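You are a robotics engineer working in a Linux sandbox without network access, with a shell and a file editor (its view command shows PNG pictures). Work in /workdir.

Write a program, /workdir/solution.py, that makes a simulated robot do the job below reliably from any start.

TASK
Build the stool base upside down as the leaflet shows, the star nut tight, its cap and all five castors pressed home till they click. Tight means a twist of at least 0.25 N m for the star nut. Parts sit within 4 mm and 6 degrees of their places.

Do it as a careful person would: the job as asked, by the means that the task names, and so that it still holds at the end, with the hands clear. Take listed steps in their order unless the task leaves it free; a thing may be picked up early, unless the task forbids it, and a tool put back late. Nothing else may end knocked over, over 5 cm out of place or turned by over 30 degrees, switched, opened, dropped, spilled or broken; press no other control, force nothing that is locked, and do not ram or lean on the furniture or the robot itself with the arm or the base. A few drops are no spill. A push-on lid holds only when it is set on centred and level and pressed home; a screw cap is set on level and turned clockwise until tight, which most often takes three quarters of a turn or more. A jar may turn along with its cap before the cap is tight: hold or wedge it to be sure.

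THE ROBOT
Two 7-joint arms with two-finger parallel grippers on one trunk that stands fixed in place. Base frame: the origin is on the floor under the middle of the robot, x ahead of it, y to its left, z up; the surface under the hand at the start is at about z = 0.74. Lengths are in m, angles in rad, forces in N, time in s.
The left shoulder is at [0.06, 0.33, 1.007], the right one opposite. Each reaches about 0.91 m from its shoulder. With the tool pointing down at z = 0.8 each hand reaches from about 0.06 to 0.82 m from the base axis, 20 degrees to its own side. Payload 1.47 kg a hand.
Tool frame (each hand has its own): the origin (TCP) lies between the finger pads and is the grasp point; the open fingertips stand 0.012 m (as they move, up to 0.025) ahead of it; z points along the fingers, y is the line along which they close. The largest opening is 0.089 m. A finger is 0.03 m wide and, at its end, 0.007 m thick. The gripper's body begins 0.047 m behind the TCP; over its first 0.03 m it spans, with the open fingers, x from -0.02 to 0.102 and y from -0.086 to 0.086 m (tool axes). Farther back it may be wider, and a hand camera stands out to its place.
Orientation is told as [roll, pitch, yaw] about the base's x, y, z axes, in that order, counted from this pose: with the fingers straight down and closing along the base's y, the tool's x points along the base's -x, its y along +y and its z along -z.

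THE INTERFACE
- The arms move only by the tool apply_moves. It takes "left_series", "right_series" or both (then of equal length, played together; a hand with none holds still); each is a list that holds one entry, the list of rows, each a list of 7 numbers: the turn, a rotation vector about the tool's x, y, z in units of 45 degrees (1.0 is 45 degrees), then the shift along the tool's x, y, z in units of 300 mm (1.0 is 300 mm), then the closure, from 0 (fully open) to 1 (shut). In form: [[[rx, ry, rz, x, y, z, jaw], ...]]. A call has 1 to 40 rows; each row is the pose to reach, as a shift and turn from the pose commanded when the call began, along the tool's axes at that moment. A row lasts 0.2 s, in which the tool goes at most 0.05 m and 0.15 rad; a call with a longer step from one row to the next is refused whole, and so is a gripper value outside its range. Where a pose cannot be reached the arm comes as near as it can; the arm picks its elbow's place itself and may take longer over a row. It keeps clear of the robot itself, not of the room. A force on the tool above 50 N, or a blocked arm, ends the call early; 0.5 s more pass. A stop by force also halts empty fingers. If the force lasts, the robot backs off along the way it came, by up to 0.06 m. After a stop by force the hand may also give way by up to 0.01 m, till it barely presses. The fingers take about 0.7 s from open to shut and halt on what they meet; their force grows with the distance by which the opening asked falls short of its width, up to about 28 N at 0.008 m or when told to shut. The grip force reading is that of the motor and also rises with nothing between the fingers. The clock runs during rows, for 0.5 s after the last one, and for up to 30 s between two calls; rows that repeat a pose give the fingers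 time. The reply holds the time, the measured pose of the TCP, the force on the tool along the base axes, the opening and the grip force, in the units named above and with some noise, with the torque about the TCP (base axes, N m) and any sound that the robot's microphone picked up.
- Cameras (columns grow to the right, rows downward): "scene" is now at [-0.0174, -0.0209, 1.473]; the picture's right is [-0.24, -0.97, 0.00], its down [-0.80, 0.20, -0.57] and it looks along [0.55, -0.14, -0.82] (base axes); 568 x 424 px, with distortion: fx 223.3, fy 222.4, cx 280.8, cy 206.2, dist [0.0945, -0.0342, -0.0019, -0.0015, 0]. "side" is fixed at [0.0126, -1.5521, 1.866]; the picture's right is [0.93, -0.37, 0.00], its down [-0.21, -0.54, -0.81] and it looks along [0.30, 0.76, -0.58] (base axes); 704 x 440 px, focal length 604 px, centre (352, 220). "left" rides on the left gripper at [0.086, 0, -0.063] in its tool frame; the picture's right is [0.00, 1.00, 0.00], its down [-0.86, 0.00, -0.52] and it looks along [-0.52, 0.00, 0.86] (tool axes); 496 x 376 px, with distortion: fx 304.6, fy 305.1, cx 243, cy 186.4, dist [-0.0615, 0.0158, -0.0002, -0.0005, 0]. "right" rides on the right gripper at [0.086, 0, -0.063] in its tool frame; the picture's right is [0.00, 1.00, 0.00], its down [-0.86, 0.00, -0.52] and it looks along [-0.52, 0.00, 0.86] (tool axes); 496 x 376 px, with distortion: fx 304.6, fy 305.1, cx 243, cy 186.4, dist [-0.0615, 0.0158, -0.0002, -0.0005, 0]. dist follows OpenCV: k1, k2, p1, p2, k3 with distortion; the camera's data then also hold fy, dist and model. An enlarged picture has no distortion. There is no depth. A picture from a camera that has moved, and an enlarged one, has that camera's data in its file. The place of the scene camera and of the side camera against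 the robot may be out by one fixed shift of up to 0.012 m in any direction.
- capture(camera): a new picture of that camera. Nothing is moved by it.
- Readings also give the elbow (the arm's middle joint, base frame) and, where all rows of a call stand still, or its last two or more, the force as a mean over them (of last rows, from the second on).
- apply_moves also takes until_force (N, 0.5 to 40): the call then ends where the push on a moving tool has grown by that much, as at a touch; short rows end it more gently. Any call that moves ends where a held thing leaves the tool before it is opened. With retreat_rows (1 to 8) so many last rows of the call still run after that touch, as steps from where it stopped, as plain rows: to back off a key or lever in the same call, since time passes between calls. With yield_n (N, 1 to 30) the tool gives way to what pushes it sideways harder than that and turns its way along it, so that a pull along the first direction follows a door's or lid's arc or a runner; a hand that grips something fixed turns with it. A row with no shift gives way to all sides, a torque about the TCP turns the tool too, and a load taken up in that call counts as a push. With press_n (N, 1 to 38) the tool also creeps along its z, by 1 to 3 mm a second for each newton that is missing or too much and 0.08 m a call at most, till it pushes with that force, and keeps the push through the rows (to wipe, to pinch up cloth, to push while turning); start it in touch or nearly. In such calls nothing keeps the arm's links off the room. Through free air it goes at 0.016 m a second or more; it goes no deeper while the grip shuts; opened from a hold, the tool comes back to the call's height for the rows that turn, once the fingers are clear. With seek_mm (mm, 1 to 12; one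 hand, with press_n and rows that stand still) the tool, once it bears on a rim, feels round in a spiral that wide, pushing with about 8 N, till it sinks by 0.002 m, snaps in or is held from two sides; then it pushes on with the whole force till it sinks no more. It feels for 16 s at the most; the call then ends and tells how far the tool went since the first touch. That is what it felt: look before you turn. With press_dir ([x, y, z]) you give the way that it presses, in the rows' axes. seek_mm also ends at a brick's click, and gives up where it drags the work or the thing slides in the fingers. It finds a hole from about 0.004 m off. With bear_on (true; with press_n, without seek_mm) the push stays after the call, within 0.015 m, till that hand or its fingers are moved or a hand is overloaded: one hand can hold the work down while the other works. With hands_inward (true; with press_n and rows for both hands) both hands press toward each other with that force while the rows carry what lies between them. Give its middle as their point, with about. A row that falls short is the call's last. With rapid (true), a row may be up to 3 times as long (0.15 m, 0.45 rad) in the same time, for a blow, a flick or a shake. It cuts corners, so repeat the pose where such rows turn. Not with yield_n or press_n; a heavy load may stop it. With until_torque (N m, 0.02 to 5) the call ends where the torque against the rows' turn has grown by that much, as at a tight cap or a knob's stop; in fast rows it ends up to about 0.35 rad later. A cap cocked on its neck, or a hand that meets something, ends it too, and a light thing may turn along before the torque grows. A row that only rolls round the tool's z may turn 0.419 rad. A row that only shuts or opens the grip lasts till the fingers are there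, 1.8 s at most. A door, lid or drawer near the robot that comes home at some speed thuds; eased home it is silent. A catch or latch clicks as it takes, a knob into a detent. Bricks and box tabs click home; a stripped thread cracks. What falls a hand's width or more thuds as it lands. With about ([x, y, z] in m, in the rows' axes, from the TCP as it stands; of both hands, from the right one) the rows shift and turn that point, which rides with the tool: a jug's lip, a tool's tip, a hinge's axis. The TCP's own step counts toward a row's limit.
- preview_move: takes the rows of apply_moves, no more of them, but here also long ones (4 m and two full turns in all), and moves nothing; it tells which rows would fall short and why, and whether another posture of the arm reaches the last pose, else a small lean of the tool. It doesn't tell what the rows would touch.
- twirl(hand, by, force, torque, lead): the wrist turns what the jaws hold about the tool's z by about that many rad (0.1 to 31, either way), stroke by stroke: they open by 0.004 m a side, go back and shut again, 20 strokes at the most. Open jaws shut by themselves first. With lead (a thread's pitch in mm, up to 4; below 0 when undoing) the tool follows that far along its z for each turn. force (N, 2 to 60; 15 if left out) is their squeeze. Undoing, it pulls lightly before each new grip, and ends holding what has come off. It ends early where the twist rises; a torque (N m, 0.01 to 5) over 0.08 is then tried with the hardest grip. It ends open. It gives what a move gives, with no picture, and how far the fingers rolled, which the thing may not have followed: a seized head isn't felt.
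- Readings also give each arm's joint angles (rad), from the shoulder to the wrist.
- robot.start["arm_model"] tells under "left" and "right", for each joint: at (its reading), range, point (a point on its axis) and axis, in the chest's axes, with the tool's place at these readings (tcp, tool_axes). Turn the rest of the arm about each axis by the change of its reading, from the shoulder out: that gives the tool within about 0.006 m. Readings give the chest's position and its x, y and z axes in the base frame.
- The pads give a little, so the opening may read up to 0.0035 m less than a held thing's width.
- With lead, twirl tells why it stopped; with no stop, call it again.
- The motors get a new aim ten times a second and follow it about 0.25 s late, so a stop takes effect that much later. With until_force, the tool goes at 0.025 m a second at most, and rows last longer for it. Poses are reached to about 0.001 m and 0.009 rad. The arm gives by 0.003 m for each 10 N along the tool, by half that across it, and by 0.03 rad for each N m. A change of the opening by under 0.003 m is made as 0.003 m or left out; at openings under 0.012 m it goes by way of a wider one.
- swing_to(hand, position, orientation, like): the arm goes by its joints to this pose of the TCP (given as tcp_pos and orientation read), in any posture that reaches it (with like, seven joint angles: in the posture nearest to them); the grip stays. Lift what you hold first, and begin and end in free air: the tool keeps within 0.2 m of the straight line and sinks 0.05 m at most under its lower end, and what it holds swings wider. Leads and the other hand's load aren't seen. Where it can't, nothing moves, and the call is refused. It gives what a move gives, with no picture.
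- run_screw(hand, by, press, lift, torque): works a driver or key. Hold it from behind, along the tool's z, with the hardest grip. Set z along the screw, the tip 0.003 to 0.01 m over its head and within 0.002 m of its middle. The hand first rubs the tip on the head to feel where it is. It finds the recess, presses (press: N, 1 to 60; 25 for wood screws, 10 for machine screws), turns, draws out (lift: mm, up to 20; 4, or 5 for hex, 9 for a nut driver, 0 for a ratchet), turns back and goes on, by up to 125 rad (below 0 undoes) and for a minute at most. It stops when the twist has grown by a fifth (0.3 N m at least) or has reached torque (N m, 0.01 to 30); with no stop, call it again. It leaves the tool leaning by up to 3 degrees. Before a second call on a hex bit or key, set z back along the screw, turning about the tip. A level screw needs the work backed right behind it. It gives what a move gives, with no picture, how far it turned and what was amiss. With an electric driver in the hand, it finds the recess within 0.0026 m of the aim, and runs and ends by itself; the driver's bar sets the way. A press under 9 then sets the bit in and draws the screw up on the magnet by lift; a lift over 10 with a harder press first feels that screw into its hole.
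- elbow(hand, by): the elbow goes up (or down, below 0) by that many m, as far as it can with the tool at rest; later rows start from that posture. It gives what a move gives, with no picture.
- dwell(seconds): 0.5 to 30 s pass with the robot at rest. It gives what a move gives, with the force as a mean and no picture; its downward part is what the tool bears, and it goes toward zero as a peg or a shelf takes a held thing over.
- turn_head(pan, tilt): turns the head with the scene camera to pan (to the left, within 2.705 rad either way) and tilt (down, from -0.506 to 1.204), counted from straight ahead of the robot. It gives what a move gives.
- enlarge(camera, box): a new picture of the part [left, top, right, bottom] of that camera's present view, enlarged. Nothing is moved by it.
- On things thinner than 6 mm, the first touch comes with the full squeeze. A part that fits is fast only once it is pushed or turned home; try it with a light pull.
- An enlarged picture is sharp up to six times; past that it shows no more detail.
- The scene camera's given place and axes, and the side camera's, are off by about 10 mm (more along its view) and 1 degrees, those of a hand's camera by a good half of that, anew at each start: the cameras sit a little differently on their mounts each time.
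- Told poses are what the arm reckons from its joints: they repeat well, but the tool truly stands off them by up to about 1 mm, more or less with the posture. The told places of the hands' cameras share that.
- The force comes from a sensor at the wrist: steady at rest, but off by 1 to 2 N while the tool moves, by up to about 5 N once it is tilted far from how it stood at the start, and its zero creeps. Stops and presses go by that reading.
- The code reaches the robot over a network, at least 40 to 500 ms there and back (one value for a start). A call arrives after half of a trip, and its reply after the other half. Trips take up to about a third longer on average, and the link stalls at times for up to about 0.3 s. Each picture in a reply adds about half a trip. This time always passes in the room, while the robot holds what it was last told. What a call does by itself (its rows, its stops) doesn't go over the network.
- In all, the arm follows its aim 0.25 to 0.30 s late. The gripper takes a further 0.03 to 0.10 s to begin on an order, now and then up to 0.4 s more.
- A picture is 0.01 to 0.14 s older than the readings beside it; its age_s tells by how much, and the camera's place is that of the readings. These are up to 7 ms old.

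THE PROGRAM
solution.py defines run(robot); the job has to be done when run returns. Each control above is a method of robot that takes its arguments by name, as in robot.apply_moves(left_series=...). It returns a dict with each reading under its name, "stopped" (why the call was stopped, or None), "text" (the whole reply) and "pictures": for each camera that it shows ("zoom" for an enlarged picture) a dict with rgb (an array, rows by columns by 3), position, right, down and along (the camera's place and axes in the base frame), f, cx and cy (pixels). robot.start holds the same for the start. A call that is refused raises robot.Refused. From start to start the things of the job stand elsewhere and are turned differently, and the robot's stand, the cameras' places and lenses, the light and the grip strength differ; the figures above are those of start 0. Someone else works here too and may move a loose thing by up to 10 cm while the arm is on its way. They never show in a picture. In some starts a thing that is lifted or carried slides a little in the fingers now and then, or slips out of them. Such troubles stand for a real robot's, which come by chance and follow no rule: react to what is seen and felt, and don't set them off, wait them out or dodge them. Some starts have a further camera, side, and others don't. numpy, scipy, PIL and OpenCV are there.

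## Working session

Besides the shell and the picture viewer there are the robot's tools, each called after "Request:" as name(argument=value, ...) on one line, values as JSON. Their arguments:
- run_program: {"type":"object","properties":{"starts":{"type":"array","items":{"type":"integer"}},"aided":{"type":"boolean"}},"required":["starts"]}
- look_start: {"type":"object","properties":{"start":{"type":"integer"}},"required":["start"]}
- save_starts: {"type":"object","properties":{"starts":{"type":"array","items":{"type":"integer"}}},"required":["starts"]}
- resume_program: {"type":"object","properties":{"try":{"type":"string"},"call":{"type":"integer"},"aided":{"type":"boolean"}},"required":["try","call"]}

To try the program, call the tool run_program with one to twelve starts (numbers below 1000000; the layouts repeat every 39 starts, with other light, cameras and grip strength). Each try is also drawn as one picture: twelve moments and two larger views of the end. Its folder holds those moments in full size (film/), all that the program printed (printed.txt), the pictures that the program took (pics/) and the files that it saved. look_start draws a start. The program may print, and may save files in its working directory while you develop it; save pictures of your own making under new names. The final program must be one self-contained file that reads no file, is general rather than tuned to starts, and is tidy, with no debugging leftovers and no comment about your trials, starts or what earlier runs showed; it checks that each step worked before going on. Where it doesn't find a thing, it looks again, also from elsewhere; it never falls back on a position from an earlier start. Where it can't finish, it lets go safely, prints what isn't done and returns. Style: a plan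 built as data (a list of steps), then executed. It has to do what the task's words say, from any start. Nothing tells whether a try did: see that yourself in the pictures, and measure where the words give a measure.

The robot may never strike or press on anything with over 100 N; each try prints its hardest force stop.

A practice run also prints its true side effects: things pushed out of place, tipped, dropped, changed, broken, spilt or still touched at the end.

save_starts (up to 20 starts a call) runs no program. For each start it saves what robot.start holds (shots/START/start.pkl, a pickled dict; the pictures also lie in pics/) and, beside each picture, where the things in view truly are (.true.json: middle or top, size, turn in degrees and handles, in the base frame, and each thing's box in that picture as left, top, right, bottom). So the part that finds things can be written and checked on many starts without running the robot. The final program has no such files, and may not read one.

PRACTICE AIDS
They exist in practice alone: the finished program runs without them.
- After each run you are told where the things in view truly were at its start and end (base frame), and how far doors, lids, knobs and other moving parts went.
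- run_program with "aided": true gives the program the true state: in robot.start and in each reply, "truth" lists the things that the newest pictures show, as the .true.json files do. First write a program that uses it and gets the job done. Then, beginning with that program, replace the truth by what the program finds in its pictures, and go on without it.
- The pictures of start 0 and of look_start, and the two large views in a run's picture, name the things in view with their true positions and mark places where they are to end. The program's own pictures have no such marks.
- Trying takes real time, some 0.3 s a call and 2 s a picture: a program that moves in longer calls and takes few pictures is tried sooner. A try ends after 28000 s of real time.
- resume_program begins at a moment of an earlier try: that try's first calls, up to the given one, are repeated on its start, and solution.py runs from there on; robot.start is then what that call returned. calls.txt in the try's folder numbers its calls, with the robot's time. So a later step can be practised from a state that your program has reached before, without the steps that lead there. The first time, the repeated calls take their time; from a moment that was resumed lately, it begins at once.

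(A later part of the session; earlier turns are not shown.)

```bash
cd /workdir/dev; cat src/80_steps.py src/90_run.py
```

```text
# ---------------------------------------------------------------------------------------------- steps

GONE_IN = {"leg": 2, "plate": 2, "washer": 17, "nut": 15, "cap": 4.5, "castor": 15}      # mm over its place
HOME = {"leg": 3.3, "plate": 3.3, "washer": 8, "nut": 6, "cap": 5, "castor": 5}     # the same, as one picture tells it
AWKWARD = 6.0               # a part that costs more than this to fit is first laid where it is easier to take
PUSHES = (18, 28, 38)       # N, tried in turn till a part clicks
NUT_PITCH = 1.5             # mm
NUT_TWIST = 0.45            # N m; the job asks for 0.25 at least


class Job(Handler):
    """The steps of the work."""

    def __init__(self, robot):
        super().__init__(robot)
        self.under_way = None       # the part that is being fitted, and its place

    def make_room(self):
        """One move toward a clear site with the hub in its middle."""
        bench, hub = self.bench, self.bench.hub
        self.make_sure(hub)
        if self.site is None:
            self.site = choose_site(bench, self.arms)
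        arrived = apart(self.site, hub.pose) < 0.008 and tilt_of(hub.pose) < 2 * DEG
        hindrances = [thing for thing in in_the_way(bench, self.site) if thing.name != "leg"]
        hindrances += [] if arrived else in_the_way(bench, self.site, hub_only=True)
        if hindrances:
            self.shift_away(hindrances[0])
        elif arrived:
            hub.place = np.eye(4)
        else:
            goals = [self.site @ turn(Z, 72 * DEG * k) for k in range(5)]
            plan = plan_transfer(self.arms, hub, goals, self.terrain(hub), False)
            if plan is None:
                return self.shift_away(hub)
            self.pick(plan)
            self.set_down(plan.arm, goals[plan.goal])
            self.make_sure(hub, plan.arm)

    def blockers(self, name, places, *but):
        """For each of some places, the loose things that lie where a part of this kind would be, or under it."""
        hub, skin = self.bench.hub.pose, skin_of(KINDS[name].shape)
        grounds = [(thing, footprint([thing.body], 0.006)) for thing in self.bench.things if thing.free and thing not in but]
        return [[thing for thing, ground in grounds if ground[cells(carry(hub @ place, skin))].any()] for place in places]

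    def plan_fitting(self, thing, pose=None):
        """The best transfer of a part to a place in the assembly, and that place; with a pose, as if it lay so."""
        part = thing if pose is None else replace(thing, pose=pose)
        if part.name == "castor" and not part.lies_well:    # only on its side does it show just where its stem is
            return None
        places = places_for(part.name, self.bench)
        if part.name in ("leg", "castor"):
            places = [place for place, others in zip(places, self.blockers(part.name, places, thing)) if not others]
        plan = plan_transfer(self.arms, part, [self.bench.hub.pose @ place for place in places], self.terrain(thing), True)
        debug("plan", thing.name, part.middle, plan and plan.cost)
        return (plan, places[plan.goal]) if plan else None

    def effort(self, thing, pose):
        """What it would cost to fit a part if it lay in this pose."""
        choice = self.plan_fitting(thing, pose)
        return choice[0].cost if choice else np.inf

    def choose_part(self, name):
        """The next part of a kind, seen from close by, with its transfer and place where it can be fitted as it lies."""
        bench = self.bench
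        parts = sorted((thing for thing in bench.all(name) if thing.free), key=lambda thing: apart(thing.pose, bench.hub.pose))
        if not parts:
            raise Trouble(f"no {name} was found")
        choices = []
        for part in parts:
            choices += filter(None, [self.plan_fitting(part)])
            if choices and choices[-1][0].cost < (4.5 if name == "castor" else 3):
                break
        plan, place = min(choices, key=lambda choice: choice[0].cost, default=(None, None))
        part = plan.thing if plan else parts[0]
        if part.sure:
            return part, plan, place
        self.make_sure(part, plan and plan.arm)
        return self.choose_part(name)

    def clear_way(self, part):
        """One move toward fitting a part: a slot is cleared, or the part is laid where a fit grip can be had."""
        blockers = self.blockers("leg", places_for("leg", self.bench))
        if blockers and all(blockers):
            self.shift_away(min(blockers, key=len)[0])
        else:
            self.shift_away(part, lambda pose: np.isfinite(self.effort(part, pose)))

    def line_up(self, arm, place):
        """Corrects the load over its place in the assembly, till it is 2 mm from entering; returns that place."""
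        thing, hub = arm.load, self.bench.hub
        mouth, entry = MOUTH[thing.name], ENTRY[thing.name]
        for height in (0.008, 0.002, 0.002, 0.002):
            view = arm.look(carry(hub.pose @ place, mouth) + [0, 0, entry], 0.09 if thing.name in ("plate", "castor") else 0.05)
            self.see_load(arm, view)
            if thing.name == "castor":
                place = self.see_socket(place, view, side_on=True)
            else:
                self.see_core(view)
            if thing.name != "leg":
                place = spun_like(place, inv(hub.pose) @ thing.pose, mouth)
            goal = lifted(hub.pose @ place, entry + height)
            miss = carry(thing.pose, mouth) - carry(goal, mouth)
            debug("line up", (miss * 1000).round(2), (difference(goal, thing.pose)[3:] / DEG).round(2))
            if length(miss[:2]) < 0.5 * MM and abs(miss[2]) < 1 * MM and length(difference(goal, thing.pose)[3:]) < 1 * DEG:
                break
            stopped = arm.move(goal @ inv(arm.hold), 0.005, 2, until_force=7)["stopped"]
            if stopped and thing.pose[2, 3] - goal[2, 3] > 6 * MM:
                raise Trouble(f"the {thing.name} met something over its place")
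        return place

    def miss_of(self, thing, place):
        """How far the mouth of a part is from where it is to be."""
        return carry(thing.pose, MOUTH[thing.name]) - carry(self.bench.hub.pose @ place, MOUTH[thing.name])

    def height_over(self, thing, place):
        return self.miss_of(thing, place)[2]

    def lower(self, arm, place):
        """Lets the load down toward its place till it bears on something; tells whether it has gone in."""
        thing = arm.load
        overhang = -carry(inv(arm.hold), hand_points(30)[0])[:, 2].min()
        beyond = -max(overhang, 0) - 1.5 * MM if thing.name == "washer" else 2 * MM
        arm.move(lifted(arm.pose, -self.height_over(thing, place) - beyond), 0.002, until_force=4)
        miss = self.miss_of(thing, place)
        debug("short", miss * 1000)
        return miss[2] < GONE_IN[thing.name] * MM and length(miss[:2]) < 4.5 * MM

    def insert(self, arm, place):
        """Lets the load into its place, feeling for the way in where it bears on a rim; returns that place."""
        thing = arm.load
        self.travel(arm, lifted(self.bench.hub.pose @ place @ inv(arm.hold), ENTRY[thing.name] + 0.02))
        for _ in range(3):
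            place = self.line_up(arm, place)
            arm.sounds = ""
            if self.lower(arm, place):
                return place
            arm.seek()
            if arm.clicked or self.lower(arm, place):
                return place
            arm.glide(lifted(arm.pose, ENTRY[thing.name] + 0.015 - self.height_over(thing, place)), 0.005)
        raise Trouble(f"the {thing.name} did not go in")

    def fit_part(self, name):
        """Brings one part into the assembly, clears its way, or presses down one that is in but not home."""
        for thing in self.bench.fitted(name):
            if not thing.home:
                return self.press_down(thing)
        thing, plan, place = self.choose_part(name)
        if plan is None:
            return self.clear_way(thing)
        if plan.cost > AWKWARD and self.set_aside(thing, lambda pose: self.effort(thing, pose) < plan.cost - 2):
            return
        arm = plan.arm
        if name == "castor":
            for view in self.close_views(arm, carry(self.bench.hub.pose @ place, STEM_ROOT), 0.03, 1):
                place = self.see_socket(place, view, side_on=False)
        self.pick(plan)
        self.under_way = thing, place
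        place = self.insert(arm, place)
        if name in PUSH_FITS:
            for force in PUSHES:
                if not arm.clicked and self.height_over(thing, place) > -3 * MM:
                    arm.press(force, 5)
                    debug("short", self.height_over(thing, place))
            arm.press(2, 5)
        thing.clicked = arm.clicked
        self.release(arm)
        self.confirm(thing, place, [arm.look(thing.middle, thing.kind.shape.radius + 0.02)])
        self.under_way = None

    def confirm(self, thing, place, views):
        """Checks in pictures that a part is in its place, and whether it is home there."""
        if not self.see_seat(thing, place, views):
            raise Trouble(f"the {thing.name} is not seen in its place")
        height = self.height_over(thing, place)
        fast = thing.clicked if thing.name in PUSH_FITS else thing.name != "nut"
        thing.home = fast and height < HOME[thing.name] * MM
        if thing.home:
            thing.place = place if thing.name == "leg" else spun_like(place, thing.place, MOUTH[thing.name])
            thing.pose = self.bench.hub.pose @ thing.place
        if thing.home and thing.name == "leg":
            self.see_leg(thing, views)
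        debug_state(self, thing.name + "_done")

    def press_down(self, thing):
        """Presses on a fitted part from above with the fingertips; plate and washer are pressed beside the stud."""
        spot = {"leg": [-45, 0, 35.2], "castor": [6, 0, 25], "plate": [0, 0, 13], "washer": [0, 0, 2], "cap": [0, 0, 12]}
        yaws = np.arange(0, 360, 30 if thing.kind.period == 0 else 180) * DEG + heading(thing.pose[:3, 0])
        gap = 0.016 if thing.name in ("plate", "washer") else 0.0
        arm = self.finger_on(thing, carry(thing.pose, np.multiply(spot[thing.name], MM)), yaws, gap)
        if arm is None:
            raise Trouble(f"no hand gets over the {thing.name}")
        if thing.name in PUSH_FITS:
            for force in PUSHES:
                if not arm.clicked:
                    arm.press(force, 6)
            arm.press(2, 5)
        else:
            arm.move(lifted(arm.pose, -0.02), 0.001, until_force=10)
        arm.glide(lifted(arm.pose, 0.04), 0.01)
        place = home_place(thing)
        self.under_way, thing.place, thing.clicked = (thing, place), None, True
        self.confirm(thing, place, self.two_views(thing, arm))
        self.under_way = None
        if not thing.home:
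            if thing.name == "leg":
                thing.place, thing.sure = None, False
            raise Trouble(f"the {thing.name} does not go home")

    def tighten(self):
        """One hand holds a leg while the other screws the nut down till it is tight."""
        bench = self.bench
        nut = bench.fitted("nut")[0]
        place = home_place(nut)
        turner, yaw, leg, grasp = plan_tightening(bench, self.arms)
        holder = self.other(turner)
        for arm in self.arms:
            arm.open_wide()

        def over_nut(height, yaw):
            return tool_at(bench.hub.pose[:3, 3] * [1, 1, 0] + (nut.pose[2, 3] + finger_reach(0.042) + 2.5 * MM + height) * Z, yaw)

        def see_nut():
            view = turner.look(nut.middle, 0.06)
            self.see_core(view)
            if not self.see_seat(nut, place, [view]):
                raise Trouble("the nut is not seen on the stud")
            return self.height_over(nut, place)

        self.travel(turner, over_nut(0.03, yaw))
        around = self.terrain(extra=[(TURNING_HAND, bench.hub.pose)])
        holder.travel(lifted(leg.pose @ grasp.tool, FEELING_HEIGHT), around)
        self.see_leg(leg, [holder.look(leg.middle, 0.1)])
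        self.close_on(holder, leg, grasp)
        height, tight = see_nut(), False
        for _ in range(5):
            turner.jaw = 1 - 0.056 / WIDEST
            yaw = heading(turner.pose[:3, 0])
            turner.glide(over_nut(0.02, yaw), 0.02, 3)
            if turner.move(over_nut(0, yaw), 0.004, until_force=6)["stopped"]:
                raise Trouble("the fingers met something on their way down to the nut")
            angle = min(31.0, 2 * np.pi * (max(height, 0) / MM / NUT_PITCH + 1))
            reply = turner.call("twirl", hand=turner.name, by=float(angle), force=15, torque=NUT_TWIST, lead=NUT_PITCH)
            turner.jaw = 1 - turner.gap / WIDEST
            turner.move(lifted(turner.pose, 0.03), 0.01)
            turner.unwind()
            height = see_nut()
            if "torque asked" in (reply["stopped"] or ""):
                tight = height < HOME["nut"] * MM
                break
        self.release(holder)
        holder.travel(holder.rest, around)
        if not tight:
            raise Trouble("the nut did not come down tight")
        nut.place, nut.home = home_place(nut), True
        bench.move_assembly(bench.hub.pose)
        debug_state(self, "tight")

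    def recover(self):
        """Frees the hands and finds everything anew, also a part that may have come to rest in its place."""
        self.free_hands()
        if not self.calibrated:
            return
        bench, views = self.bench, self.photograph_bench()
        if bench.fitted("hub"):
            self.find_base(views)
        if self.under_way:
            (thing, place), self.under_way = self.under_way, None
            thing.pose, thing.place = bench.hub.pose @ place, None
            self.see_seat(thing, place, self.two_views(thing))
        self.site = bench.hub.pose if bench.fitted("leg") else None
        self.take_stock(views, bench.assembly() if bench.fitted("leg") else [])


# ----------------------------------------------------------------------------------------------- plan

@dataclass(frozen=True)
class Step:
    title: str
    action: callable        # does the step, or one part of it
    done: callable          # tells whether all of it is done


def all_home(name):
    return lambda job: sum(thing.home for thing in job.bench.fitted(name)) == KINDS[name].count


def fit_one(name):
    return lambda job: job.fit_part(name)


PLAN = [
    Step("find the parts", Job.get_bearings, lambda job: job.calibrated),
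    Step("set the hub where the base has room", Job.make_room, lambda job: bool(job.bench.fitted("hub"))),
    Step("drop the five legs into the hub", fit_one("leg"), all_home("leg")),
    Step("lay the clamp plate over the stud", fit_one("plate"), all_home("plate")),
    Step("lay the washer on the plate", fit_one("washer"), all_home("washer")),
    Step("set the star nut on the stud", fit_one("nut"), lambda job: bool(job.bench.fitted("nut"))),
    Step("screw the star nut tight", Job.tighten, all_home("nut")),
    Step("press the cap home", fit_one("cap"), all_home("cap")),
    Step("press the five castors home", fit_one("castor"), all_home("castor")),
]
SETBACKS = (Trouble, ValueError, IndexError, cv2.error)     # the last three come of pictures that show too little
MOST_TROUBLES = 7       # in a row
MOST_TIME = 4500        # s


def execute(job):
    """Works through the plan, and takes up again a step that failed."""
    troubles, shaken = 0, False
    while troubles <= MOST_TROUBLES and job.readings["t"] < MOST_TIME:
        step = next((step for step in PLAN if not step.done(job)), None)
        if step is None:
            break
        try:
            if shaken:
                job.recover()
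                shaken = False
            else:
                debug_state(job, step.title.replace(" ", "_")[:16])
                step.action(job)
                troubles = 0
        except SETBACKS as trouble:
            print(f"{step.title}: {trouble}")
            debug("TROUBLE", step.title, trouble, "" if isinstance(trouble, Trouble) else __import__("traceback").format_exc())
            troubles, shaken = troubles + 1, True


def withdraw(job):
    """Leaves both hands empty and clear of the work; a load that finds no place is let down where it is."""
    for attempt in range(4):
        try:
            for arm in job.arms:
                if arm.load and attempt > 1:
                    arm.move(lifted(arm.pose, job.bench.level - arm.pose[2, 3]), 0.01, until_force=4)
                    job.release(arm)
            job.free_hands()
            for arm in job.arms:
                job.park(arm)
            return
        except SETBACKS as trouble:
            print(f"withdrawing: {trouble}")


def run(robot):
    job = debug_start(robot)
    try:
        execute(job)
        left = [step for step in PLAN if not step.done(job)]
        debug_state(job, "end")
        withdraw(job)
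        print("not done: " + "; ".join(step.title for step in left) if left else "all steps are done")
    except Exception:
        import traceback; debug(traceback.format_exc()); print(traceback.format_exc()[-500:])
```

```bash
cd /workdir/dev; cat src/10_head.py src/20_shapes.py
```

```text
"""Builds the stool base upside down: legs, clamp plate, washer, star nut, cap, castors.

The hand cameras survey the bench and are calibrated on the hub.  Every part is located by fitting the
edges of its model to pictures, on the bench and again in the fingers.  The job is a list of steps
(PLAN); each step is checked before the next one begins.  Lengths are in metres unless marked as mm.
"""
import itertools
from contextlib import suppress
from dataclasses import dataclass, field, replace
from functools import cached_property, lru_cache

import cv2
import numpy as np
from scipy.optimize import least_squares
from scipy.spatial import ConvexHull
from scipy.spatial.transform import Rotation

MM = 0.001
DEG = np.pi / 180
HANDS = ("left", "right")
X, Y, Z = np.eye(3)


class Trouble(Exception):
    """A step did not work as planned."""


class Refusal(Trouble):
    """The robot refused a call, and nothing moved."""


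# ---------------------------------------------------------------------------------------------- poses

def turn(axis, angle=1.0):
    """The pose that turns about an axis through the origin."""
    pose = np.eye(4)
    pose[:3, :3] = cv2.Rodrigues(np.asarray(axis, float) * angle)[0]
    return pose


def shift(x=0.0, y=0.0, z=0.0):
    pose = np.eye(4)
    pose[:3, 3] = x, y, z
    return pose


def frame(origin, x, y, z):
    pose = np.eye(4)
    pose[:3] = np.column_stack([x, y, z, origin])
    return pose


def inv(pose):
    return np.linalg.inv(pose)


def carry(pose, points):
    """The points as moved by a pose."""
    return np.asarray(points) @ pose[:3, :3].T + pose[:3, 3]


def length(vectors):
    return np.linalg.norm(vectors, axis=-1)


def unit(vectors):
    return vectors / (length(vectors)[..., None] + 1e-12)


def rotvec(pose):
    return Rotation.from_matrix(pose[..., :3, :3]).as_rotvec()


def heading(vector):
    return np.arctan2(vector[1], vector[0])


def wrap(angle, period=2 * np.pi):
    return (angle + period / 2) % period - period / 2


def tilt_of(pose):
    """The angle between a pose's z and straight up."""
    return np.arccos(np.clip(pose[2, 2], -1, 1))


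def lifted(pose, height):
    return shift(z=height) @ pose


def way_out(tools):
    """The direction in which fingers leave what lies between them: as near to straight up as their pads allow."""
    return unit(Z - tools[..., :3, 1] * tools[..., 2:3, 1])


def backed(tool, distance):
    return shift(*distance * way_out(tool)) @ tool


def apart(a, b):
    return length(a[:3, 3] - b[:3, 3])


def swing(source, target):
    """The shortest turn that takes one direction to another."""
    axis = np.cross(source, target)
    if length(axis) < 1e-9:
        axis = np.cross(source, [0.36, 0.48, 0.8])
    return turn(unit(axis), np.arccos(np.clip(np.dot(source, target), -1, 1)))


def turned_at(pose, rotation, point):
    """The pose after a turn about a point, both given in the base frame."""
    return shift(*point) @ rotation @ shift(*-np.asarray(point)) @ pose


def nudged(pose, step):
    """The pose after a small shift and turn along its own axes."""
    return pose @ shift(*step[:3]) @ turn(step[3:])


def difference(a, b):
    """The shift and turn, along the axes of pose a, that lead to pose b."""
    step = inv(a) @ b
    return np.concatenate([step[:3, 3], rotvec(step)])


# --------------------------------------------------------------------------------------------- shapes

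class Shape:
    """A body given in mm: convex solids, sharp edges (polylines) and round barrels (start, end, radius)."""

    def __init__(self, solids, lines=(), barrels=(), spacing=2.0):
        self.solids = [np.asarray(solid, float) * MM for solid in solids]
        planes = [np.unique(ConvexHull(solid).equations.round(6), axis=0) for solid in self.solids]
        self.planes = np.vstack(planes)
        self.first_plane = np.cumsum([0] + [len(p) for p in planes[:-1]])
        self.corners = np.vstack(self.solids)
        self.middle = (self.corners.min(0) + self.corners.max(0)) / 2
        self.radius = length(self.corners - self.middle).max()
        edges = [self.sample(line, spacing) for line in lines] + [np.zeros((0, 6))]
        rounds = [np.insert(self.sample([a, b], spacing), 6, r * MM, 1) for a, b, r in barrels]
        self.edges, self.barrels = np.vstack(edges), np.vstack(rounds + [np.zeros((0, 7))])

    @staticmethod
    def sample(line, spacing):
        """Points along a polyline, each with the line's direction."""
        line = np.asarray(line, float)
        rows = []
        for a, b in zip(line[:-1], line[1:]):
            count = max(1, int(length(b - a) / spacing - 0.5))
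            rows += [np.concatenate([(a + (b - a) * k / (count + 1)) * MM, unit(b - a)]) for k in range(1, count + 1)]
        return np.array(rows)

    def outline(self, eye):
        """Edge points and directions, with the sides of the barrels as they are seen from the eye."""
        centres, axes, radii = self.barrels[:, :3], self.barrels[:, 3:6], self.barrels[:, 6:]
        toward = np.cross(axes, np.cross(eye - centres, axes))
        lean = np.minimum(radii / (length(toward)[:, None] + 1e-9), 1)
        near = centres + radii * lean * unit(toward)
        side = radii * np.sqrt(1 - lean ** 2) * unit(np.cross(axes, toward))
        return np.vstack([self.edges[:, :3], near + side, near - side]), np.vstack([self.edges[:, 3:], axes, axes])

    def entry(self, origins, directions, shrink=0.0):
        """How far each ray goes before it enters the body (infinite where it misses)."""
        depth = origins @ self.planes[:, :3].T + self.planes[:, 3] + shrink
        rate = directions @ self.planes[:, :3].T + 1e-9
        meet = -depth / rate
        enter = np.maximum.reduceat(np.where(rate < 0, meet, -np.inf), self.first_plane, 1)
        leave = np.minimum.reduceat(np.where(rate > 0, meet, np.inf), self.first_plane, 1)
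        return np.where((enter < leave) & (leave > 0), enter, np.inf).min(1)

    def skin(self, spacing):
        """Points spread over the surface."""
        points = []
        for solid in self.solids:
            for a, b, c in solid[ConvexHull(solid).simplices]:
                n = int(max(length(b - a), length(c - a), length(c - b)) / spacing) + 1
                points += [a + (b - a) * i / n + (c - a) * j / n for i in range(n + 1) for j in range(n + 1 - i)]
        points = np.array(points)
        points = points[np.argsort(-length(points - self.middle))]
        return points[np.unique(np.round(points / spacing), axis=0, return_index=True)[1]]


def grounded(shape, pose, level):
    """The pose, raised or lowered till the shape stands on a level."""
    return lifted(pose, level - carry(pose, shape.corners)[:, 2].min())


def box(xs, ys, zs):
    return list(itertools.product(xs, ys, zs))


def at_height(points, z):
    return [(x, y, z) for x, y in points]


def prism(points, low, high):
    return at_height(points, low) + at_height(points, high)


def circle(radius, z, x=0.0, start=0, stop=360):
    angles = np.linspace(start, stop, max(5, int(radius ** 0.6 * (stop - start) / 60))) * DEG
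    radius /= np.cos((angles[1] - angles[0]) / 2)
    return [(x + radius * np.cos(a), radius * np.sin(a), z) for a in angles]


def drum(radius, low, high, x=0.0):
    angles = np.arange(0, 360, 18) * DEG
    return prism([(x + radius * np.cos(a), radius * np.sin(a)) for a in angles], low, high)


def mirrored(points):
    """Half an outline (y > 0), continued by its mirror image."""
    return list(points) + [(p[0], -p[1], *p[2:]) for p in points[::-1]]


def both_sides(lines):
    return list(lines) + [np.multiply(line, [1, -1, 1]) for line in lines]


def fivefold(lines):
    return [carry(turn(Z, 72 * DEG * k), line) for k in range(5) for line in lines]


def hub_shape():
    """Stands on its origin; a slot opens along x."""
    tip = (61 * np.cos(36 * DEG), 61 * np.sin(36 * DEG))
    root = (30.6, 30.6 * np.tan(36 * DEG))
    slot = [(56, 7.5), (41.5, 7.5), (41.5, 14.45), (30.6, 14.45)]
    rim = [(56, 7.5), (56, 20), tip]
    solids = fivefold(both_sides([prism([(30.6, 14.45), (56, 14.45), (56, 20), tip, root], 0, 38),
                                  box((41.5, 56), (7.5, 14.45), (0, 38))]) + [box((30, 56), (-15, 15), (0, 6))])
    solids += [np.vstack(fivefold([prism([root], 0, 38)])), drum(4.8, 38, 76)]
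    lines = fivefold([at_height(mirrored(slot), 38)] + both_sides([at_height(rim, 38), prism(rim[:1], 6, 38)]))
    return Shape(solids, lines + [circle(4.7, 76)], [((0, 0, 54), (0, 0, 75), 4.9)], spacing=2.5)


def leg_shape():
    """Lies on its origin, the tenon toward -x and the socket toward +x."""
    tenon = [(-63.4, 7.05), (-79, 7.05), (-79, 14), (-89, 14)]
    flank = [(-63.4, 16, 37), (64, 12, 24.7)]
    belly = [(-63.4, 16, 4), (-63.4, 13, 0), (64, 12, 4), (64, 9, 0)]
    solids = [box((-89, -79), (-14, 14), (7, 38)), box((-79, -63), (-7, 7), (7, 38)),
              mirrored(flank + belly), drum(13.9, 0, 30, 75)]
    lines = [at_height(mirrored(tenon), 38), at_height(mirrored(tenon), 7.4), circle(9, 30, 75), circle(6.35, 30, 75),
             circle(13.9, 30, 75, -125, 125)]
    lines += [[(x, y, 30.88 - 0.0965 * x) for x, y in mirrored([(a, 8.2), (b, 8.2)]) + [(a, 8.2)]]
              for a, b in ((-56.5, -21.7), (-17.3, 18), (22.3, 57.5))]
    lines += both_sides([[(-63.4, 7, 37)] + flank, prism(tenon[2:3], 7.4, 38), prism(tenon[3:], 7.4, 38),
                         [flank[0], belly[0], belly[2]]])
    return Shape(solids, lines, [((75, 0, 6), (75, 0, 30), 13.9)], spacing=2.5)


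def plate_shape():
    lines = [circle(54, 2.8), circle(19.8, 12.8), circle(5.5, 12.8), circle(19.8, 3)]
    return Shape([drum(54, 0, 3), drum(20, 3, 13)], lines, [((0, 0, 3), (0, 0, 13), 19.9)])


def washer_shape():
    return Shape([drum(15, 0, 2)], [circle(15, 1.8), circle(15, 0.2), circle(5.55, 2), circle(5.55, 0)])


def nut_shape():
    """Stands on its collar; a lobe points along x."""
    angles = np.arange(0, 361, 6)
    radii = np.interp(np.abs(wrap(angles, 72)), np.arange(0, 37, 6), [22.15, 22.05, 21.55, 20.35, 19.05, 17.85, 17.4])
    rim = np.column_stack([radii * np.cos(angles * DEG), radii * np.sin(angles * DEG)])
    lobe = prism([*rim[:6], *rim[-6:], (0, 0)], 5.3, 13.3)
    lines = [at_height(rim, 13.3), at_height(rim, 5.3), circle(8, 14), circle(5.3, 14), circle(5.3, 0)]
    return Shape(fivefold([lobe]) + [drum(17, 5.3, 13.3), drum(11, 0, 6), drum(8, 13, 14)], lines)


def cap_shape():
    """Stands on its open end; the other end has a rounded rim."""
    rim = circle(5.7, 8.7)
    barrels = [((0, 0, 0), (0, 0, 8.7), 9)] + [(a, b, 3.3) for a, b in zip(rim[:-1], rim[1:])]
    return Shape([drum(9, 0, 8.7) + drum(8, 0, 11) + drum(5.7, 0, 12)], [circle(8.9, 0.1), circle(5, 0)], barrels, 1.2)


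def castor_shape():
    """The origin is the middle of the wheels, which turn about y; the stem points down."""
    def on_axle(points):
        return carry(turn(X, 90 * DEG), points)

    solids = [on_axle(drum(25, -20, 20) + drum(20, -23.6, 23.6)), drum(9.3, -30, -5, 17), drum(5, -53, -30, 17)]
    lines = both_sides([on_axle(circle(19.6, 23.5)), on_axle(circle(24.8, 21.3, 0, 30, 215)),
                        on_axle(circle(24.6, 10, 0, 30, 215))])
    hood = both_sides([on_axle(circle(27.25, 19, 0, 221, 372))])
    lines += hood + [[hood[0][k], hood[1][k]] for k in (0, -1)] + [circle(8, -31, 17), circle(3.4, -53, 17)]
    barrels = [((17, 0, -32), (17, 0, -51), 5), ((17, 0, -20), (17, 0, -30), 9.4)]
    barrels += [(*ends, 25) for ends in both_sides([[(0, 10, 0), (0, 21, 0)]])]
    return Shape(solids, lines, barrels)


def finger_reach(gap):
    """How far the fingertips stand ahead of the grasp point at an opening."""
    return np.sqrt(0.055 ** 2 - (gap / 2 - 0.009) ** 2) - 0.030


def finger_solids(gap):
    """The two fingers in the tool's frame, in mm."""
    y, z = gap / 2 / MM, finger_reach(gap) / MM
    return both_sides([box((-15, 15), (y, y + 6.5), (z - 41, z)), box((-9, 9), (y + 6, y + 14), (z - 41, z - 7)),
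                       box((-14, 14), (y, y + 15), (z - 53, z - 39)) + box((-14, 14), (14, y + 33), (z - 70, z - 64))
                       + box((-8, 8), (14, y + 42), (z - 85, z - 72))])


HAND_SOLIDS = [box((-25, 25), (-49, 49), (-47,)) + box((-38, 38), (-48, 48), (-190,)),
               box((-53, -25), (-18, 18), (-122, -78)), box((72, 106), (-14, 14), (-99, -62)),
               box((75,), (-6, 6), (-95, -82)) + box((35,), (-6, 6), (-125, -110))]
HUB, LEG, PLATE, WASHER = hub_shape(), leg_shape(), plate_shape(), washer_shape()
NUT, CAP, CASTOR = nut_shape(), cap_shape(), castor_shape()
BLOCK = Shape([box((-105, 105), (-80, 80), (0, 28))])
PEG_BOARD = Shape([box((-95, 95), (-28, 28), (0, 8))])
LEAFLET = Shape([box((-5, 193), (-210, 210), (0,)) + box((160, 193), (-210, 210), (268,))])
```

```bash
cd /workdir/dev; cat src/35_bench.py; cat src/40_arms.py
```

```text
# ---------------------------------------------------------------------------------------------- bench

CELL = 2 * MM
GRID_ORIGIN = np.array([0.10, -0.90])
GRID = GRID_ORIGIN + CELL * np.stack(np.mgrid[:520, :830], -1)
UPRIGHT, UPSIDE_DOWN = np.eye(4), turn(X, np.pi)
LEG_YAWS = np.add.outer([0, 180], [-4, -2, 0, 2, 4]).ravel() * DEG
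BASE_TOP = 39 * MM          # about how high a thing lies that has come to rest on the hub
PEG_SEAT = 18.3 * MM        # how high the washer lies on its peg
ON_SIDE, ON_OTHER_SIDE = turn(X, 90 * DEG), turn(X, -90 * DEG)


@dataclass(eq=False)
class Kind:
    """A sort of thing: how it looks from above, and the ways it can rest on a level top."""
    name: str
    shape: Shape
    count: int
    colour: str
    patch: tuple            # length and width of its colour patch, in mm; one number for a disc
    patch_height: float
    rests: tuple = (UPRIGHT,)
    period: float = 360     # it looks the same after this turn about its z, in degrees (0: after any)
    tilts: tuple = (0,)     # it is let go at one of these angles about its x, best first, and falls into a rest
    loose: bool = True      # one of the job's parts, which the hands may move

    @property
    def middle(self):
        """The middle of its bulk: on the axis of a round thing, between the wheels of a castor."""
        return self.shape.middle * ((0, 0, 0) if self.name == "castor" else (1, 1, 1) if self.period == 360 else Z)

    def resting(self, rest, x, y, level, yaw=0.0):
        """The pose in one of its rests, with its middle over x, y."""
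        pose = turn(Z, yaw) @ rest
        middle = carry(pose, self.middle)
        return grounded(self.shape, shift(x - middle[0], y - middle[1]) @ pose, level)

    def yaws(self, rest, step):
        period = self.period if abs(rest[2, 2]) > 0.99 else 360
        return np.arange(0, max(period, 1), step) * DEG

    def any_way(self, pose):
        """Turns that cover the ways in which a thing may lean on something; a leg keeps the heading of this pose."""
        if self.name == "leg":
            return [turn(Z, heading(pose[:3, 0]) + yaw) @ turn(Y, pitch * DEG) @ turn(X, roll * DEG)
                    for yaw in LEG_YAWS[::2] for pitch in range(-24, 25, 8) for roll in range(0, 360, 20)]
        heights = np.linspace(1, -1, 130)
        around = np.sqrt(1 - heights ** 2) * np.exp(2.4j * np.arange(len(heights)))
        return [swing(Z, up) @ turn(Z, yaw) for up in np.column_stack([around.real, around.imag, heights])
                for yaw in self.yaws(UPRIGHT, 18)]


KINDS = {kind.name: kind for kind in [
    Kind("leaflet", LEAFLET, 1, "grey", (80, 420), 0.0, loose=False),
    Kind("hub", HUB, 1, "grey", (112,), 0.038, period=72),
    Kind("plate", PLATE, 1, "grey", (106,), 0.005, (UPRIGHT, UPSIDE_DOWN), period=0),
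    Kind("leg", LEG, 5, "dark", (172, 24), 0.026, (UPRIGHT, ON_SIDE, ON_OTHER_SIDE, UPSIDE_DOWN), tilts=(0, 31, 90, 121)),
    Kind("castor", CASTOR, 5, "grey", (48,), 0.040, (ON_SIDE, ON_OTHER_SIDE), tilts=(90,)),
    Kind("nut", NUT, 1, "red", (38,), 0.014, (UPRIGHT, UPSIDE_DOWN), period=72, tilts=(0, 73)),
    Kind("washer", WASHER, 1, "yellow", (28,), 0.020, period=0),
    Kind("cap", CAP, 1, "yellow", (16,), 0.012, (UPRIGHT, UPSIDE_DOWN, ON_SIDE), period=0, tilts=(0, 25, 90)),
    Kind("block", BLOCK, 1, "wood", (210, 160), 0.028, loose=False),
    Kind("peg board", PEG_BOARD, 1, "wood", (190, 56), 0.008, loose=False)]}


@dataclass(eq=False)
class Thing:
    kind: Kind
    pose: np.ndarray
    score: float = np.inf       # how well it matched the pictures of the whole bench
    sure: bool = False          # its pose is known well enough to take hold of it
    place: np.ndarray = None    # its pose in the hub's frame, once it is fitted
    clicked: bool = False       # it was heard to click, or has had the firmest push
    home: bool = False          # it is all the way down, tight or clicked

    @property
    def name(self):
        return self.kind.name

    @property
    def free(self):
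        return self.kind.loose and self.place is None

    @property
    def lies_well(self):
        """Whether it lies in the rest from which it is fitted: a castor on its side, all else upright."""
        up = self.pose[2, :3]
        return (abs(up[1]) if self.name == "castor" else up[2]) > np.cos(6 * DEG)

    @property
    def body(self):
        return self.kind.shape, self.pose

    @property
    def middle(self):
        return carry(self.pose, self.kind.middle)


def cells(points):
    """Grid indices of points."""
    index = np.round((np.asarray(points)[..., :2] - GRID_ORIGIN) / CELL).astype(int)
    return np.clip(index[..., 0], 0, GRID.shape[0] - 1), np.clip(index[..., 1], 0, GRID.shape[1] - 1)


def footprint(bodies, grow=0.0):
    mask = np.zeros(GRID.shape[:2], np.uint8)
    for shape, pose in bodies:
        for solid in shape.solids:
            cv2.fillConvexPoly(mask, cv2.convexHull(np.column_stack(cells(carry(pose, solid))[::-1])), 1)
    return grown(mask, round(grow / CELL)) > 0


def room_in(mask):
    """How far each cell lies from the nearest one outside the mask."""
    return cv2.distanceTransform(mask.astype(np.uint8), cv2.DIST_L2, 5) * CELL


def relief(bodies, level):
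    """The height of the top of the bodies over each cell of the grid."""
    heights = np.full(GRID.shape[:2], level, np.float32)
    for shape, pose in bodies:
        under = footprint([(shape, pose)])
        origins = carry(inv(pose), np.insert(GRID[under], 2, 2.0, 1))
        heights[under] = np.maximum(heights[under], 2.0 - shape.entry(origins, -pose[2:3, :3], -0.5 * MM))
    return heights


def evidence(views, colour, height, hidden_by=(), finger_margin=6):
    """For each cell, the share of the views that show this colour at its height; steep views count most."""
    votes, weights = np.zeros((2, *GRID.shape[:2]), np.float32)
    for view in views:
        pixels = view.project(np.dstack([GRID, np.broadcast_to(height, votes.shape)]))
        clear = ~(view.covered([view.fingers], finger_margin) | view.covered(hidden_by, 3 * MM * view.focal / 0.4))
        slant = length(GRID - view.pose[:2, 3]) / (view.pose[2, 3] - height)
        weight = sampled(clear.astype(np.float32), pixels) / (1 + slant ** 2) ** 3
        votes += weight * sampled(view.colours[colour].astype(np.float32), pixels)
        weights += weight
    return votes / (weights + 0.003)


def patch_kernel(patch, yaw):
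    """Weights that answer with 1 to a patch of this size and heading that stands free."""
    half = np.array(patch) / 2
    span = int((length(half) + 12) * MM / CELL)
    offsets = np.stack(np.mgrid[-span:span + 1, -span:span + 1], -1) * CELL / MM @ turn(Z, yaw)[:2, :2]
    outside = length(offsets) - half[0] if len(patch) == 1 else (np.abs(offsets) - half).max(-1)
    inner, ring = outside <= 0, (outside > 3) & (outside < 11)
    return (inner / inner.sum() - 0.7 * ring / ring.sum()).astype(np.float32)


def patches(votes, patch, count, allowed):
    """The places (x, y, heading, score) where the votes form such a patch, best first."""
    yaws = np.arange(0, 180, 3 if len(patch) == 2 else 180) * DEG
    scores, headings = np.full(votes.shape, -1, np.float32), np.zeros(votes.shape)
    for yaw in yaws:
        score = cv2.filter2D(votes, -1, patch_kernel(patch, yaw), borderType=cv2.BORDER_CONSTANT)
        headings[score > scores] = yaw
        scores = np.maximum(scores, score)
    scores[~allowed] = -1
    found = []
    while len(found) < count and scores.max() > 0.3:
        best = np.unravel_index(scores.argmax(), scores.shape)
        found.append((*GRID[best], headings[best], scores[best]))
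        offsets = np.abs((GRID - GRID[best]) @ turn(Z, headings[best])[:2, :2]) / MM
        scores[(offsets[..., 0] < 0.85 * patch[0]) & (offsets[..., 1] < patch[-1])] = -1
    return found


def learn_bench_hue(views, level):
    """The commonest hue in front of the robot."""
    pixels = np.stack(np.meshgrid(np.arange(0, views[0].size[0], 4), np.arange(0, views[0].size[1] * 2 // 3, 4)), -1)
    hues = []
    for view in views:
        ahead = (np.abs(view.on_plane(pixels, level)[..., :2] - [0.56, -0.08]) < [0.18, 0.45]).all(-1)
        hues.append(view.hue()[0][pixels[..., 1], pixels[..., 0]][ahead])
    hues = np.vstack(hues)
    hue = np.median(hues, 0)
    for radius in (0.1, 0.06, 0.04, 0.04):
        hue = hues[length(hues - hue) < radius].mean(0)
    return hue


def facing(views, point, count=3):
    """Those of the views that show a point best."""
    def slant(view):
        pixel = view.project(point)
        column, row = np.clip(pixel, 0, view.size - 1).astype(int)
        hidden = not view.shows(pixel, 12) or view.covered([view.fingers], 20)[row, column]
        return length(unit(point - view.pose[:3, 3])[:2]) + 0.5 * (not view.shows(pixel, 45)) + 10 * hidden

    ranked = sorted(views, key=slant)
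    return ranked[:1] + [view for view in ranked[1:count] if slant(view) < 10]


class Bench:
    """The bench top and what is on it."""

    def __init__(self, level):
        self.level = level
        self.top = np.ones(GRID.shape[:2], bool)
        self.things = []
        self.bad_grips = []     # tool poses in which taking hold of something failed

    def all(self, name):
        return [thing for thing in self.things if thing.name == name]

    def fitted(self, name):
        return [thing for thing in self.assembly() if thing.name == name]

    @property
    def hub(self):
        if not self.all("hub"):
            raise Trouble("the hub was not found")
        return self.all("hub")[0]

    def assembly(self):
        """The hub and what is fitted to it."""
        return [thing for thing in self.things if thing.place is not None]

    def move_assembly(self, pose):
        for thing in self.assembly():
            thing.pose = pose @ thing.place

    def bodies(self, *but):
        return [thing.body for thing in self.things if thing not in but]

    def find_top(self, views, finger_margin):
        bare = evidence(views, "bench", self.level, finger_margin=finger_margin) > 0.4
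        bare = cv2.morphologyEx(bare.astype(np.uint8), cv2.MORPH_OPEN, np.ones((5, 5), np.uint8))
        _, labels, stats, _ = cv2.connectedComponentsWithStats(bare)
        largest = np.argwhere(labels == 1 + stats[1:, cv2.CC_STAT_AREA].argmax())[:, ::-1].astype(np.int32)
        corners = cv2.boxPoints(cv2.minAreaRect(largest)).round().astype(np.int32)
        self.top = cv2.fillConvexPoly(np.zeros_like(bare), corners, 1) > 0

    def find_leaflet(self, views, finger_margin):
        """The leaflet's foot is a long straight border with bare bench before it and none behind."""
        covered = 1 - evidence(views, "bench", self.level, finger_margin=finger_margin)
        span = int(0.24 / CELL)
        offsets = np.stack(np.mgrid[-span:span + 1, -span:span + 1], -1) * CELL
        best = (0.0, None)
        for yaw in np.arange(-30, 31, 1.5) * DEG:
            depth, side = (offsets @ turn(Z, yaw)[:2, :2]).transpose(2, 0, 1)
            foot = (depth > 0) & (depth < 0.03) & (np.abs(side) < 0.21)
            before = (depth > -0.02) & (depth < 0.02) & (np.abs(side) < 0.23) & ~foot
            scores = cv2.filter2D(covered, -1, (foot / foot.sum() - before / before.sum()).astype(np.float32))
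            scores[~self.inside(0.05)] = 0
            if scores.max() > best[0]:
                x, y = GRID[np.unravel_index(scores.argmax(), scores.shape)]
                best = scores.max(), shift(x, y, self.level) @ turn(Z, yaw)
        return [Thing(KINDS["leaflet"], best[1])] if best[0] > 0.5 else []

    def supports(self, kind, x, y, *but):
        """The levels on which a thing at x, y may rest: the bench, and whatever else lies there."""
        span = 0.04 if kind.name == "plate" else 0.012
        near = [thing.body for thing in self.things if thing not in but and thing.name != "leaflet"
                and length(thing.middle[:2] - [x, y]) < thing.kind.shape.radius + span]
        heights = relief(near, self.level)[length(GRID - [x, y]) < span]
        top = np.percentile(heights, 90 if kind.name == "plate" else 70)
        return [self.level] + [top] * int(top > self.level + 2 * MM)

    def guesses(self, kind, x, y, *but, yaws=None):
        """Poses for a thing seen at x, y: in each of its rests, on each support."""
        levels = self.supports(kind, x, y, *but) + [self.level + PEG_SEAT] * (kind.name == "washer")
        return [kind.resting(rest, x, y, level, yaw) for rest in kind.rests for level in levels
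                for yaw in (kind.yaws(rest, 8) if yaws is None else yaws)]

    def sightings(self, kind, views, allowed, calibrated, on_base=False):
        """What looks like a thing of this kind in the allowed cells: on the bench, or on top of the base."""
        known = [thing for thing in self.things if thing.kind.colour != "wood" or kind.colour == "wood"]
        bright = kind.colour in ("red", "yellow")
        hidden_by = [thing.body for thing in known if (not bright or thing.kind.colour == kind.colour)
                     and (thing.place is None or not on_base)]
        height = self.level + (BASE_TOP + kind.middle[2] if on_base else kind.patch_height)
        votes = evidence(views, kind.colour, height, hidden_by, 8 if calibrated else 25)
        count = kind.count - len(self.all(kind.name)) + 2 * kind.loose
        for x, y, yaw, score in patches(votes, kind.patch, count, allowed):
            if not kind.loose:
                yield Thing(kind, kind.resting(UPRIGHT, x, y, self.level, yaw), score)
                continue
            guesses = self.guesses(kind, x, y, yaws=yaw + LEG_YAWS if kind.name == "leg" else None)
            near = facing(views, np.array([x, y, height]), 3 if calibrated else 1)
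            radius = 0.03 if on_base else 0.012 if calibrated else 0.04
            pose, agreement = locate(alone(kind.shape), guesses, near, radius, RESTING if calibrated else LEVEL,
                                     [thing.body for thing in known])
            score += agreement * (3 if kind.name == "hub" else 1) - 0.25
            plain = kind.name == "leg" and tilt_of(pose) < 1 * DEG and agreement > 0.55 and score > 1.0
            debug("found", kind.name, carry(pose, kind.middle).round(4), round(score, 2), round(agreement, 2), round(tilt_of(pose) / DEG), on_base)
            yield Thing(kind, pose, score, sure=plain)

    def find(self, kind, views, mirages=(), calibrated=True):
        """Adds the things of a kind that the views show, as many as are missing, but none at these mirages."""
        if len(self.all(kind.name)) >= kind.count:
            return
        if kind.name == "leaflet":
            self.things += self.find_leaflet(views, 8 if calibrated else 25)
            return
        allowed = self.inside(0.004) & ~footprint([thing.body for thing in mirages if thing.kind is kind])
        found = list(self.sightings(kind, views, allowed, calibrated))
        if kind.name in STACK and self.assembly():
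            allowed &= footprint([thing.body for thing in self.assembly()], 0.02)
            allowed &= length(GRID - self.hub.pose[:2, 3]) > kind.patch[0] / 2 * MM
            found += self.sightings(kind, views, allowed, calibrated, on_base=True)
        for thing in sorted(found, key=lambda thing: -thing.score):
            rivals = [other for other in self.all(kind.name) if length(other.middle - thing.middle) < 0.03]
            if thing.score > 0.4 and not rivals and len(self.all(kind.name)) < kind.count:
                self.things.append(thing)

    def inside(self, margin):
        """The cells that lie this far inside the edge of the bench top."""
        return room_in(self.top) > margin


def calibrate(views, poses, level):
    """The mount error of a camera, and the hub's true pose, from the poses in which its views show the hub."""
    marks = np.array([[0, 0, 38], [50, 0, 38], [-50, 0, 38], [0, 50, 38], [0, -50, 38]]) * MM
    seen = [carry(inv(view.pose) @ pose, marks) for view, pose in zip(views, poses)]

    def unpack(values):
        return nudged(np.eye(4), values[:6]), shift(*values[6:9]) @ turn(Z, values[9])

    def misses(values):
        error, hub = unpack(values)
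        rows = []
        for view, points in zip(views, seen):
            miss = carry(inv(view.told @ error) @ hub, marks) - points
            distance, ray = length(points[0]), unit(points[0])
            rows.append((miss - 0.7 * np.outer(miss @ ray, ray)).ravel() / (0.15 * MM + 0.001 * distance))
        return np.concatenate(rows + [values[:3] / 0.012, values[3:6] / (1.2 * DEG), [(values[8] - level) / 0.004]])

    start = np.concatenate([np.zeros(6), poses[-1][:3, 3], [heading(poses[-1][:3, 0])]])
    values = least_squares(misses, start, loss="soft_l1", x_scale=0.01).x
    worst = np.sqrt((misses(values)[:-7].reshape(len(views), -1) ** 2).mean(1))
    return *unpack(values), worst


# ----------------------------------------------------------------------------------------------- arms

FINGERS_DOWN = turn(Y, np.pi)
EASY_POSTURE = np.array([0.5, 0.3, -0.15, 1.5, 0.0, 1.2, 0.0])
POSTURE_WEIGHT = np.array([0.0, 0.0, 1.0, 0.0, 0.25, 0.0, 0.0])


class Chain:
    """The joints of one arm; works on many postures at once."""

    def __init__(self, start, hand):
        model = start["arm_model"][hand]
        chest = frame(start["chest position"], *np.array(start["chest axes"]))
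        self.zero = np.array(model["at"])
        self.low, self.high = np.array(model["range"]).T
        self.points = carry(chest, model["point"])
        self.axes = unit(np.array(model["axis"]) @ chest[:3, :3].T)
        self.tool = chest @ frame(model["tcp"], *np.array(model["tool_axes"]))
        self.tool[:3, :3] = Rotation.from_matrix(self.tool[:3, :3]).as_matrix()

    def forward(self, joints):
        """Tool poses, and a point and the direction of each joint's axis."""
        poses = np.tile(np.eye(4), (len(joints), 1, 1))
        points, axes = [], []
        for point, axis, angles in zip(self.points, self.axes, (joints - self.zero).T):
            points.append(poses[:, :3, :3] @ point + poses[:, :3, 3])
            axes.append(poses[:, :3, :3] @ axis)
            link = np.tile(np.eye(4), (len(joints), 1, 1))
            link[:, :3, :3] = Rotation.from_rotvec(angles[:, None] * axis).as_matrix()
            link[:, :3, 3] = point - link[:, :3, :3] @ point
            poses = poses @ link
        return poses @ self.tool, np.stack(points, 1), np.stack(axes, 1)

    def links(self, joints):
        """Points along the forearm and the wrist in each posture."""
        _, points, _ = self.forward(joints)
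        shares = np.linspace(0, 1, 5)[:, None]
        return np.concatenate([points[:, None, a] * (1 - shares) + points[:, None, b] * shares
                               for a, b in ((3, 5), (5, 6))], 1)

    def off_other_shoulder(self, joints):
        return length(self.links(joints) - self.points[0] * [1, -1, 1]).min(1)

    def descend(self, goals, joints, rounds, margin):
        """Damped least squares from the given postures; tells which of them arrive."""
        for k in range(rounds + 1):
            poses, points, axes = self.forward(joints)
            error = np.hstack([goals[:, :3, 3] - poses[:, :3, 3],
                               0.25 * rotvec(goals[:, :3, :3] @ poses[:, :3, :3].transpose(0, 2, 1))])
            if k == rounds:
                return joints, length(error) < 1.5 * MM
            jacobian = np.concatenate([np.cross(axes, poses[:, None, :3, 3] - points), 0.25 * axes], 2)
            if 2 * k > rounds:      # joints that have run into their stops are left there
                jacobian *= (np.minimum(joints - self.low, self.high - joints) > margin + 1e-6)[..., None]
            ease = 0.3 * POSTURE_WEIGHT * (EASY_POSTURE - joints) * (k < rounds - 5)
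            error -= np.einsum("nji,nj->ni", jacobian, ease)
            square = jacobian.transpose(0, 2, 1) @ jacobian + 4e-4 * np.eye(6)
            step = ease + (jacobian @ np.linalg.solve(square, error[..., None]))[..., 0]
            step *= np.minimum(1, 0.6 / (np.abs(step).max(1, keepdims=True) + 1e-9))
            joints = np.clip(joints + step, self.low + margin, self.high - margin)

    def solve(self, goals):
        """The easiest posture for each goal, and its strain (infinite where it is out of reach)."""
        goals = np.asarray(goals)
        seeds = np.tile(EASY_POSTURE, (3 * len(goals), 1))
        seeds[:, 6] = np.tile([-2.1, 0.0, 2.1], len(goals))
        joints, arrived = self.descend(np.repeat(goals, 3, 0), seeds, 24, 0.12)
        strain = np.where(arrived, self.strain(joints), np.inf).reshape(-1, 3)
        best = np.arange(len(goals)), strain.argmin(1)
        return joints.reshape(-1, 3, 7)[best], strain[best]

    def strain(self, joints):
        """Grows near the joints' stops, with the arm stretched, twisted or crossed, the wrist bent back or at the trunk."""
        room = np.minimum(joints - self.low, self.high - joints)
        cramped = (np.clip(1 - room / 0.5, 0, 1) ** 2).sum(1)
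        stretched = np.clip(1 - (joints[:, 3] - 0.4) / 0.6, 0, 2) ** 2
        twisted = (POSTURE_WEIGHT * (joints - EASY_POSTURE) ** 2).sum(1)
        hugged = np.clip((0.36 - length(self.forward(joints)[1][:, 5, :2])) / 0.1, 0, 2) ** 2
        bent_back = np.clip((0.3 - joints[:, 5]) / 0.5, 0, 1)
        crossed = np.clip((0.29 - self.off_other_shoulder(joints)) / 0.06, 0, 2) ** 2
        return cramped + 2 * stretched + 0.3 * twisted + 3 * hugged + bent_back + 2 * crossed
```

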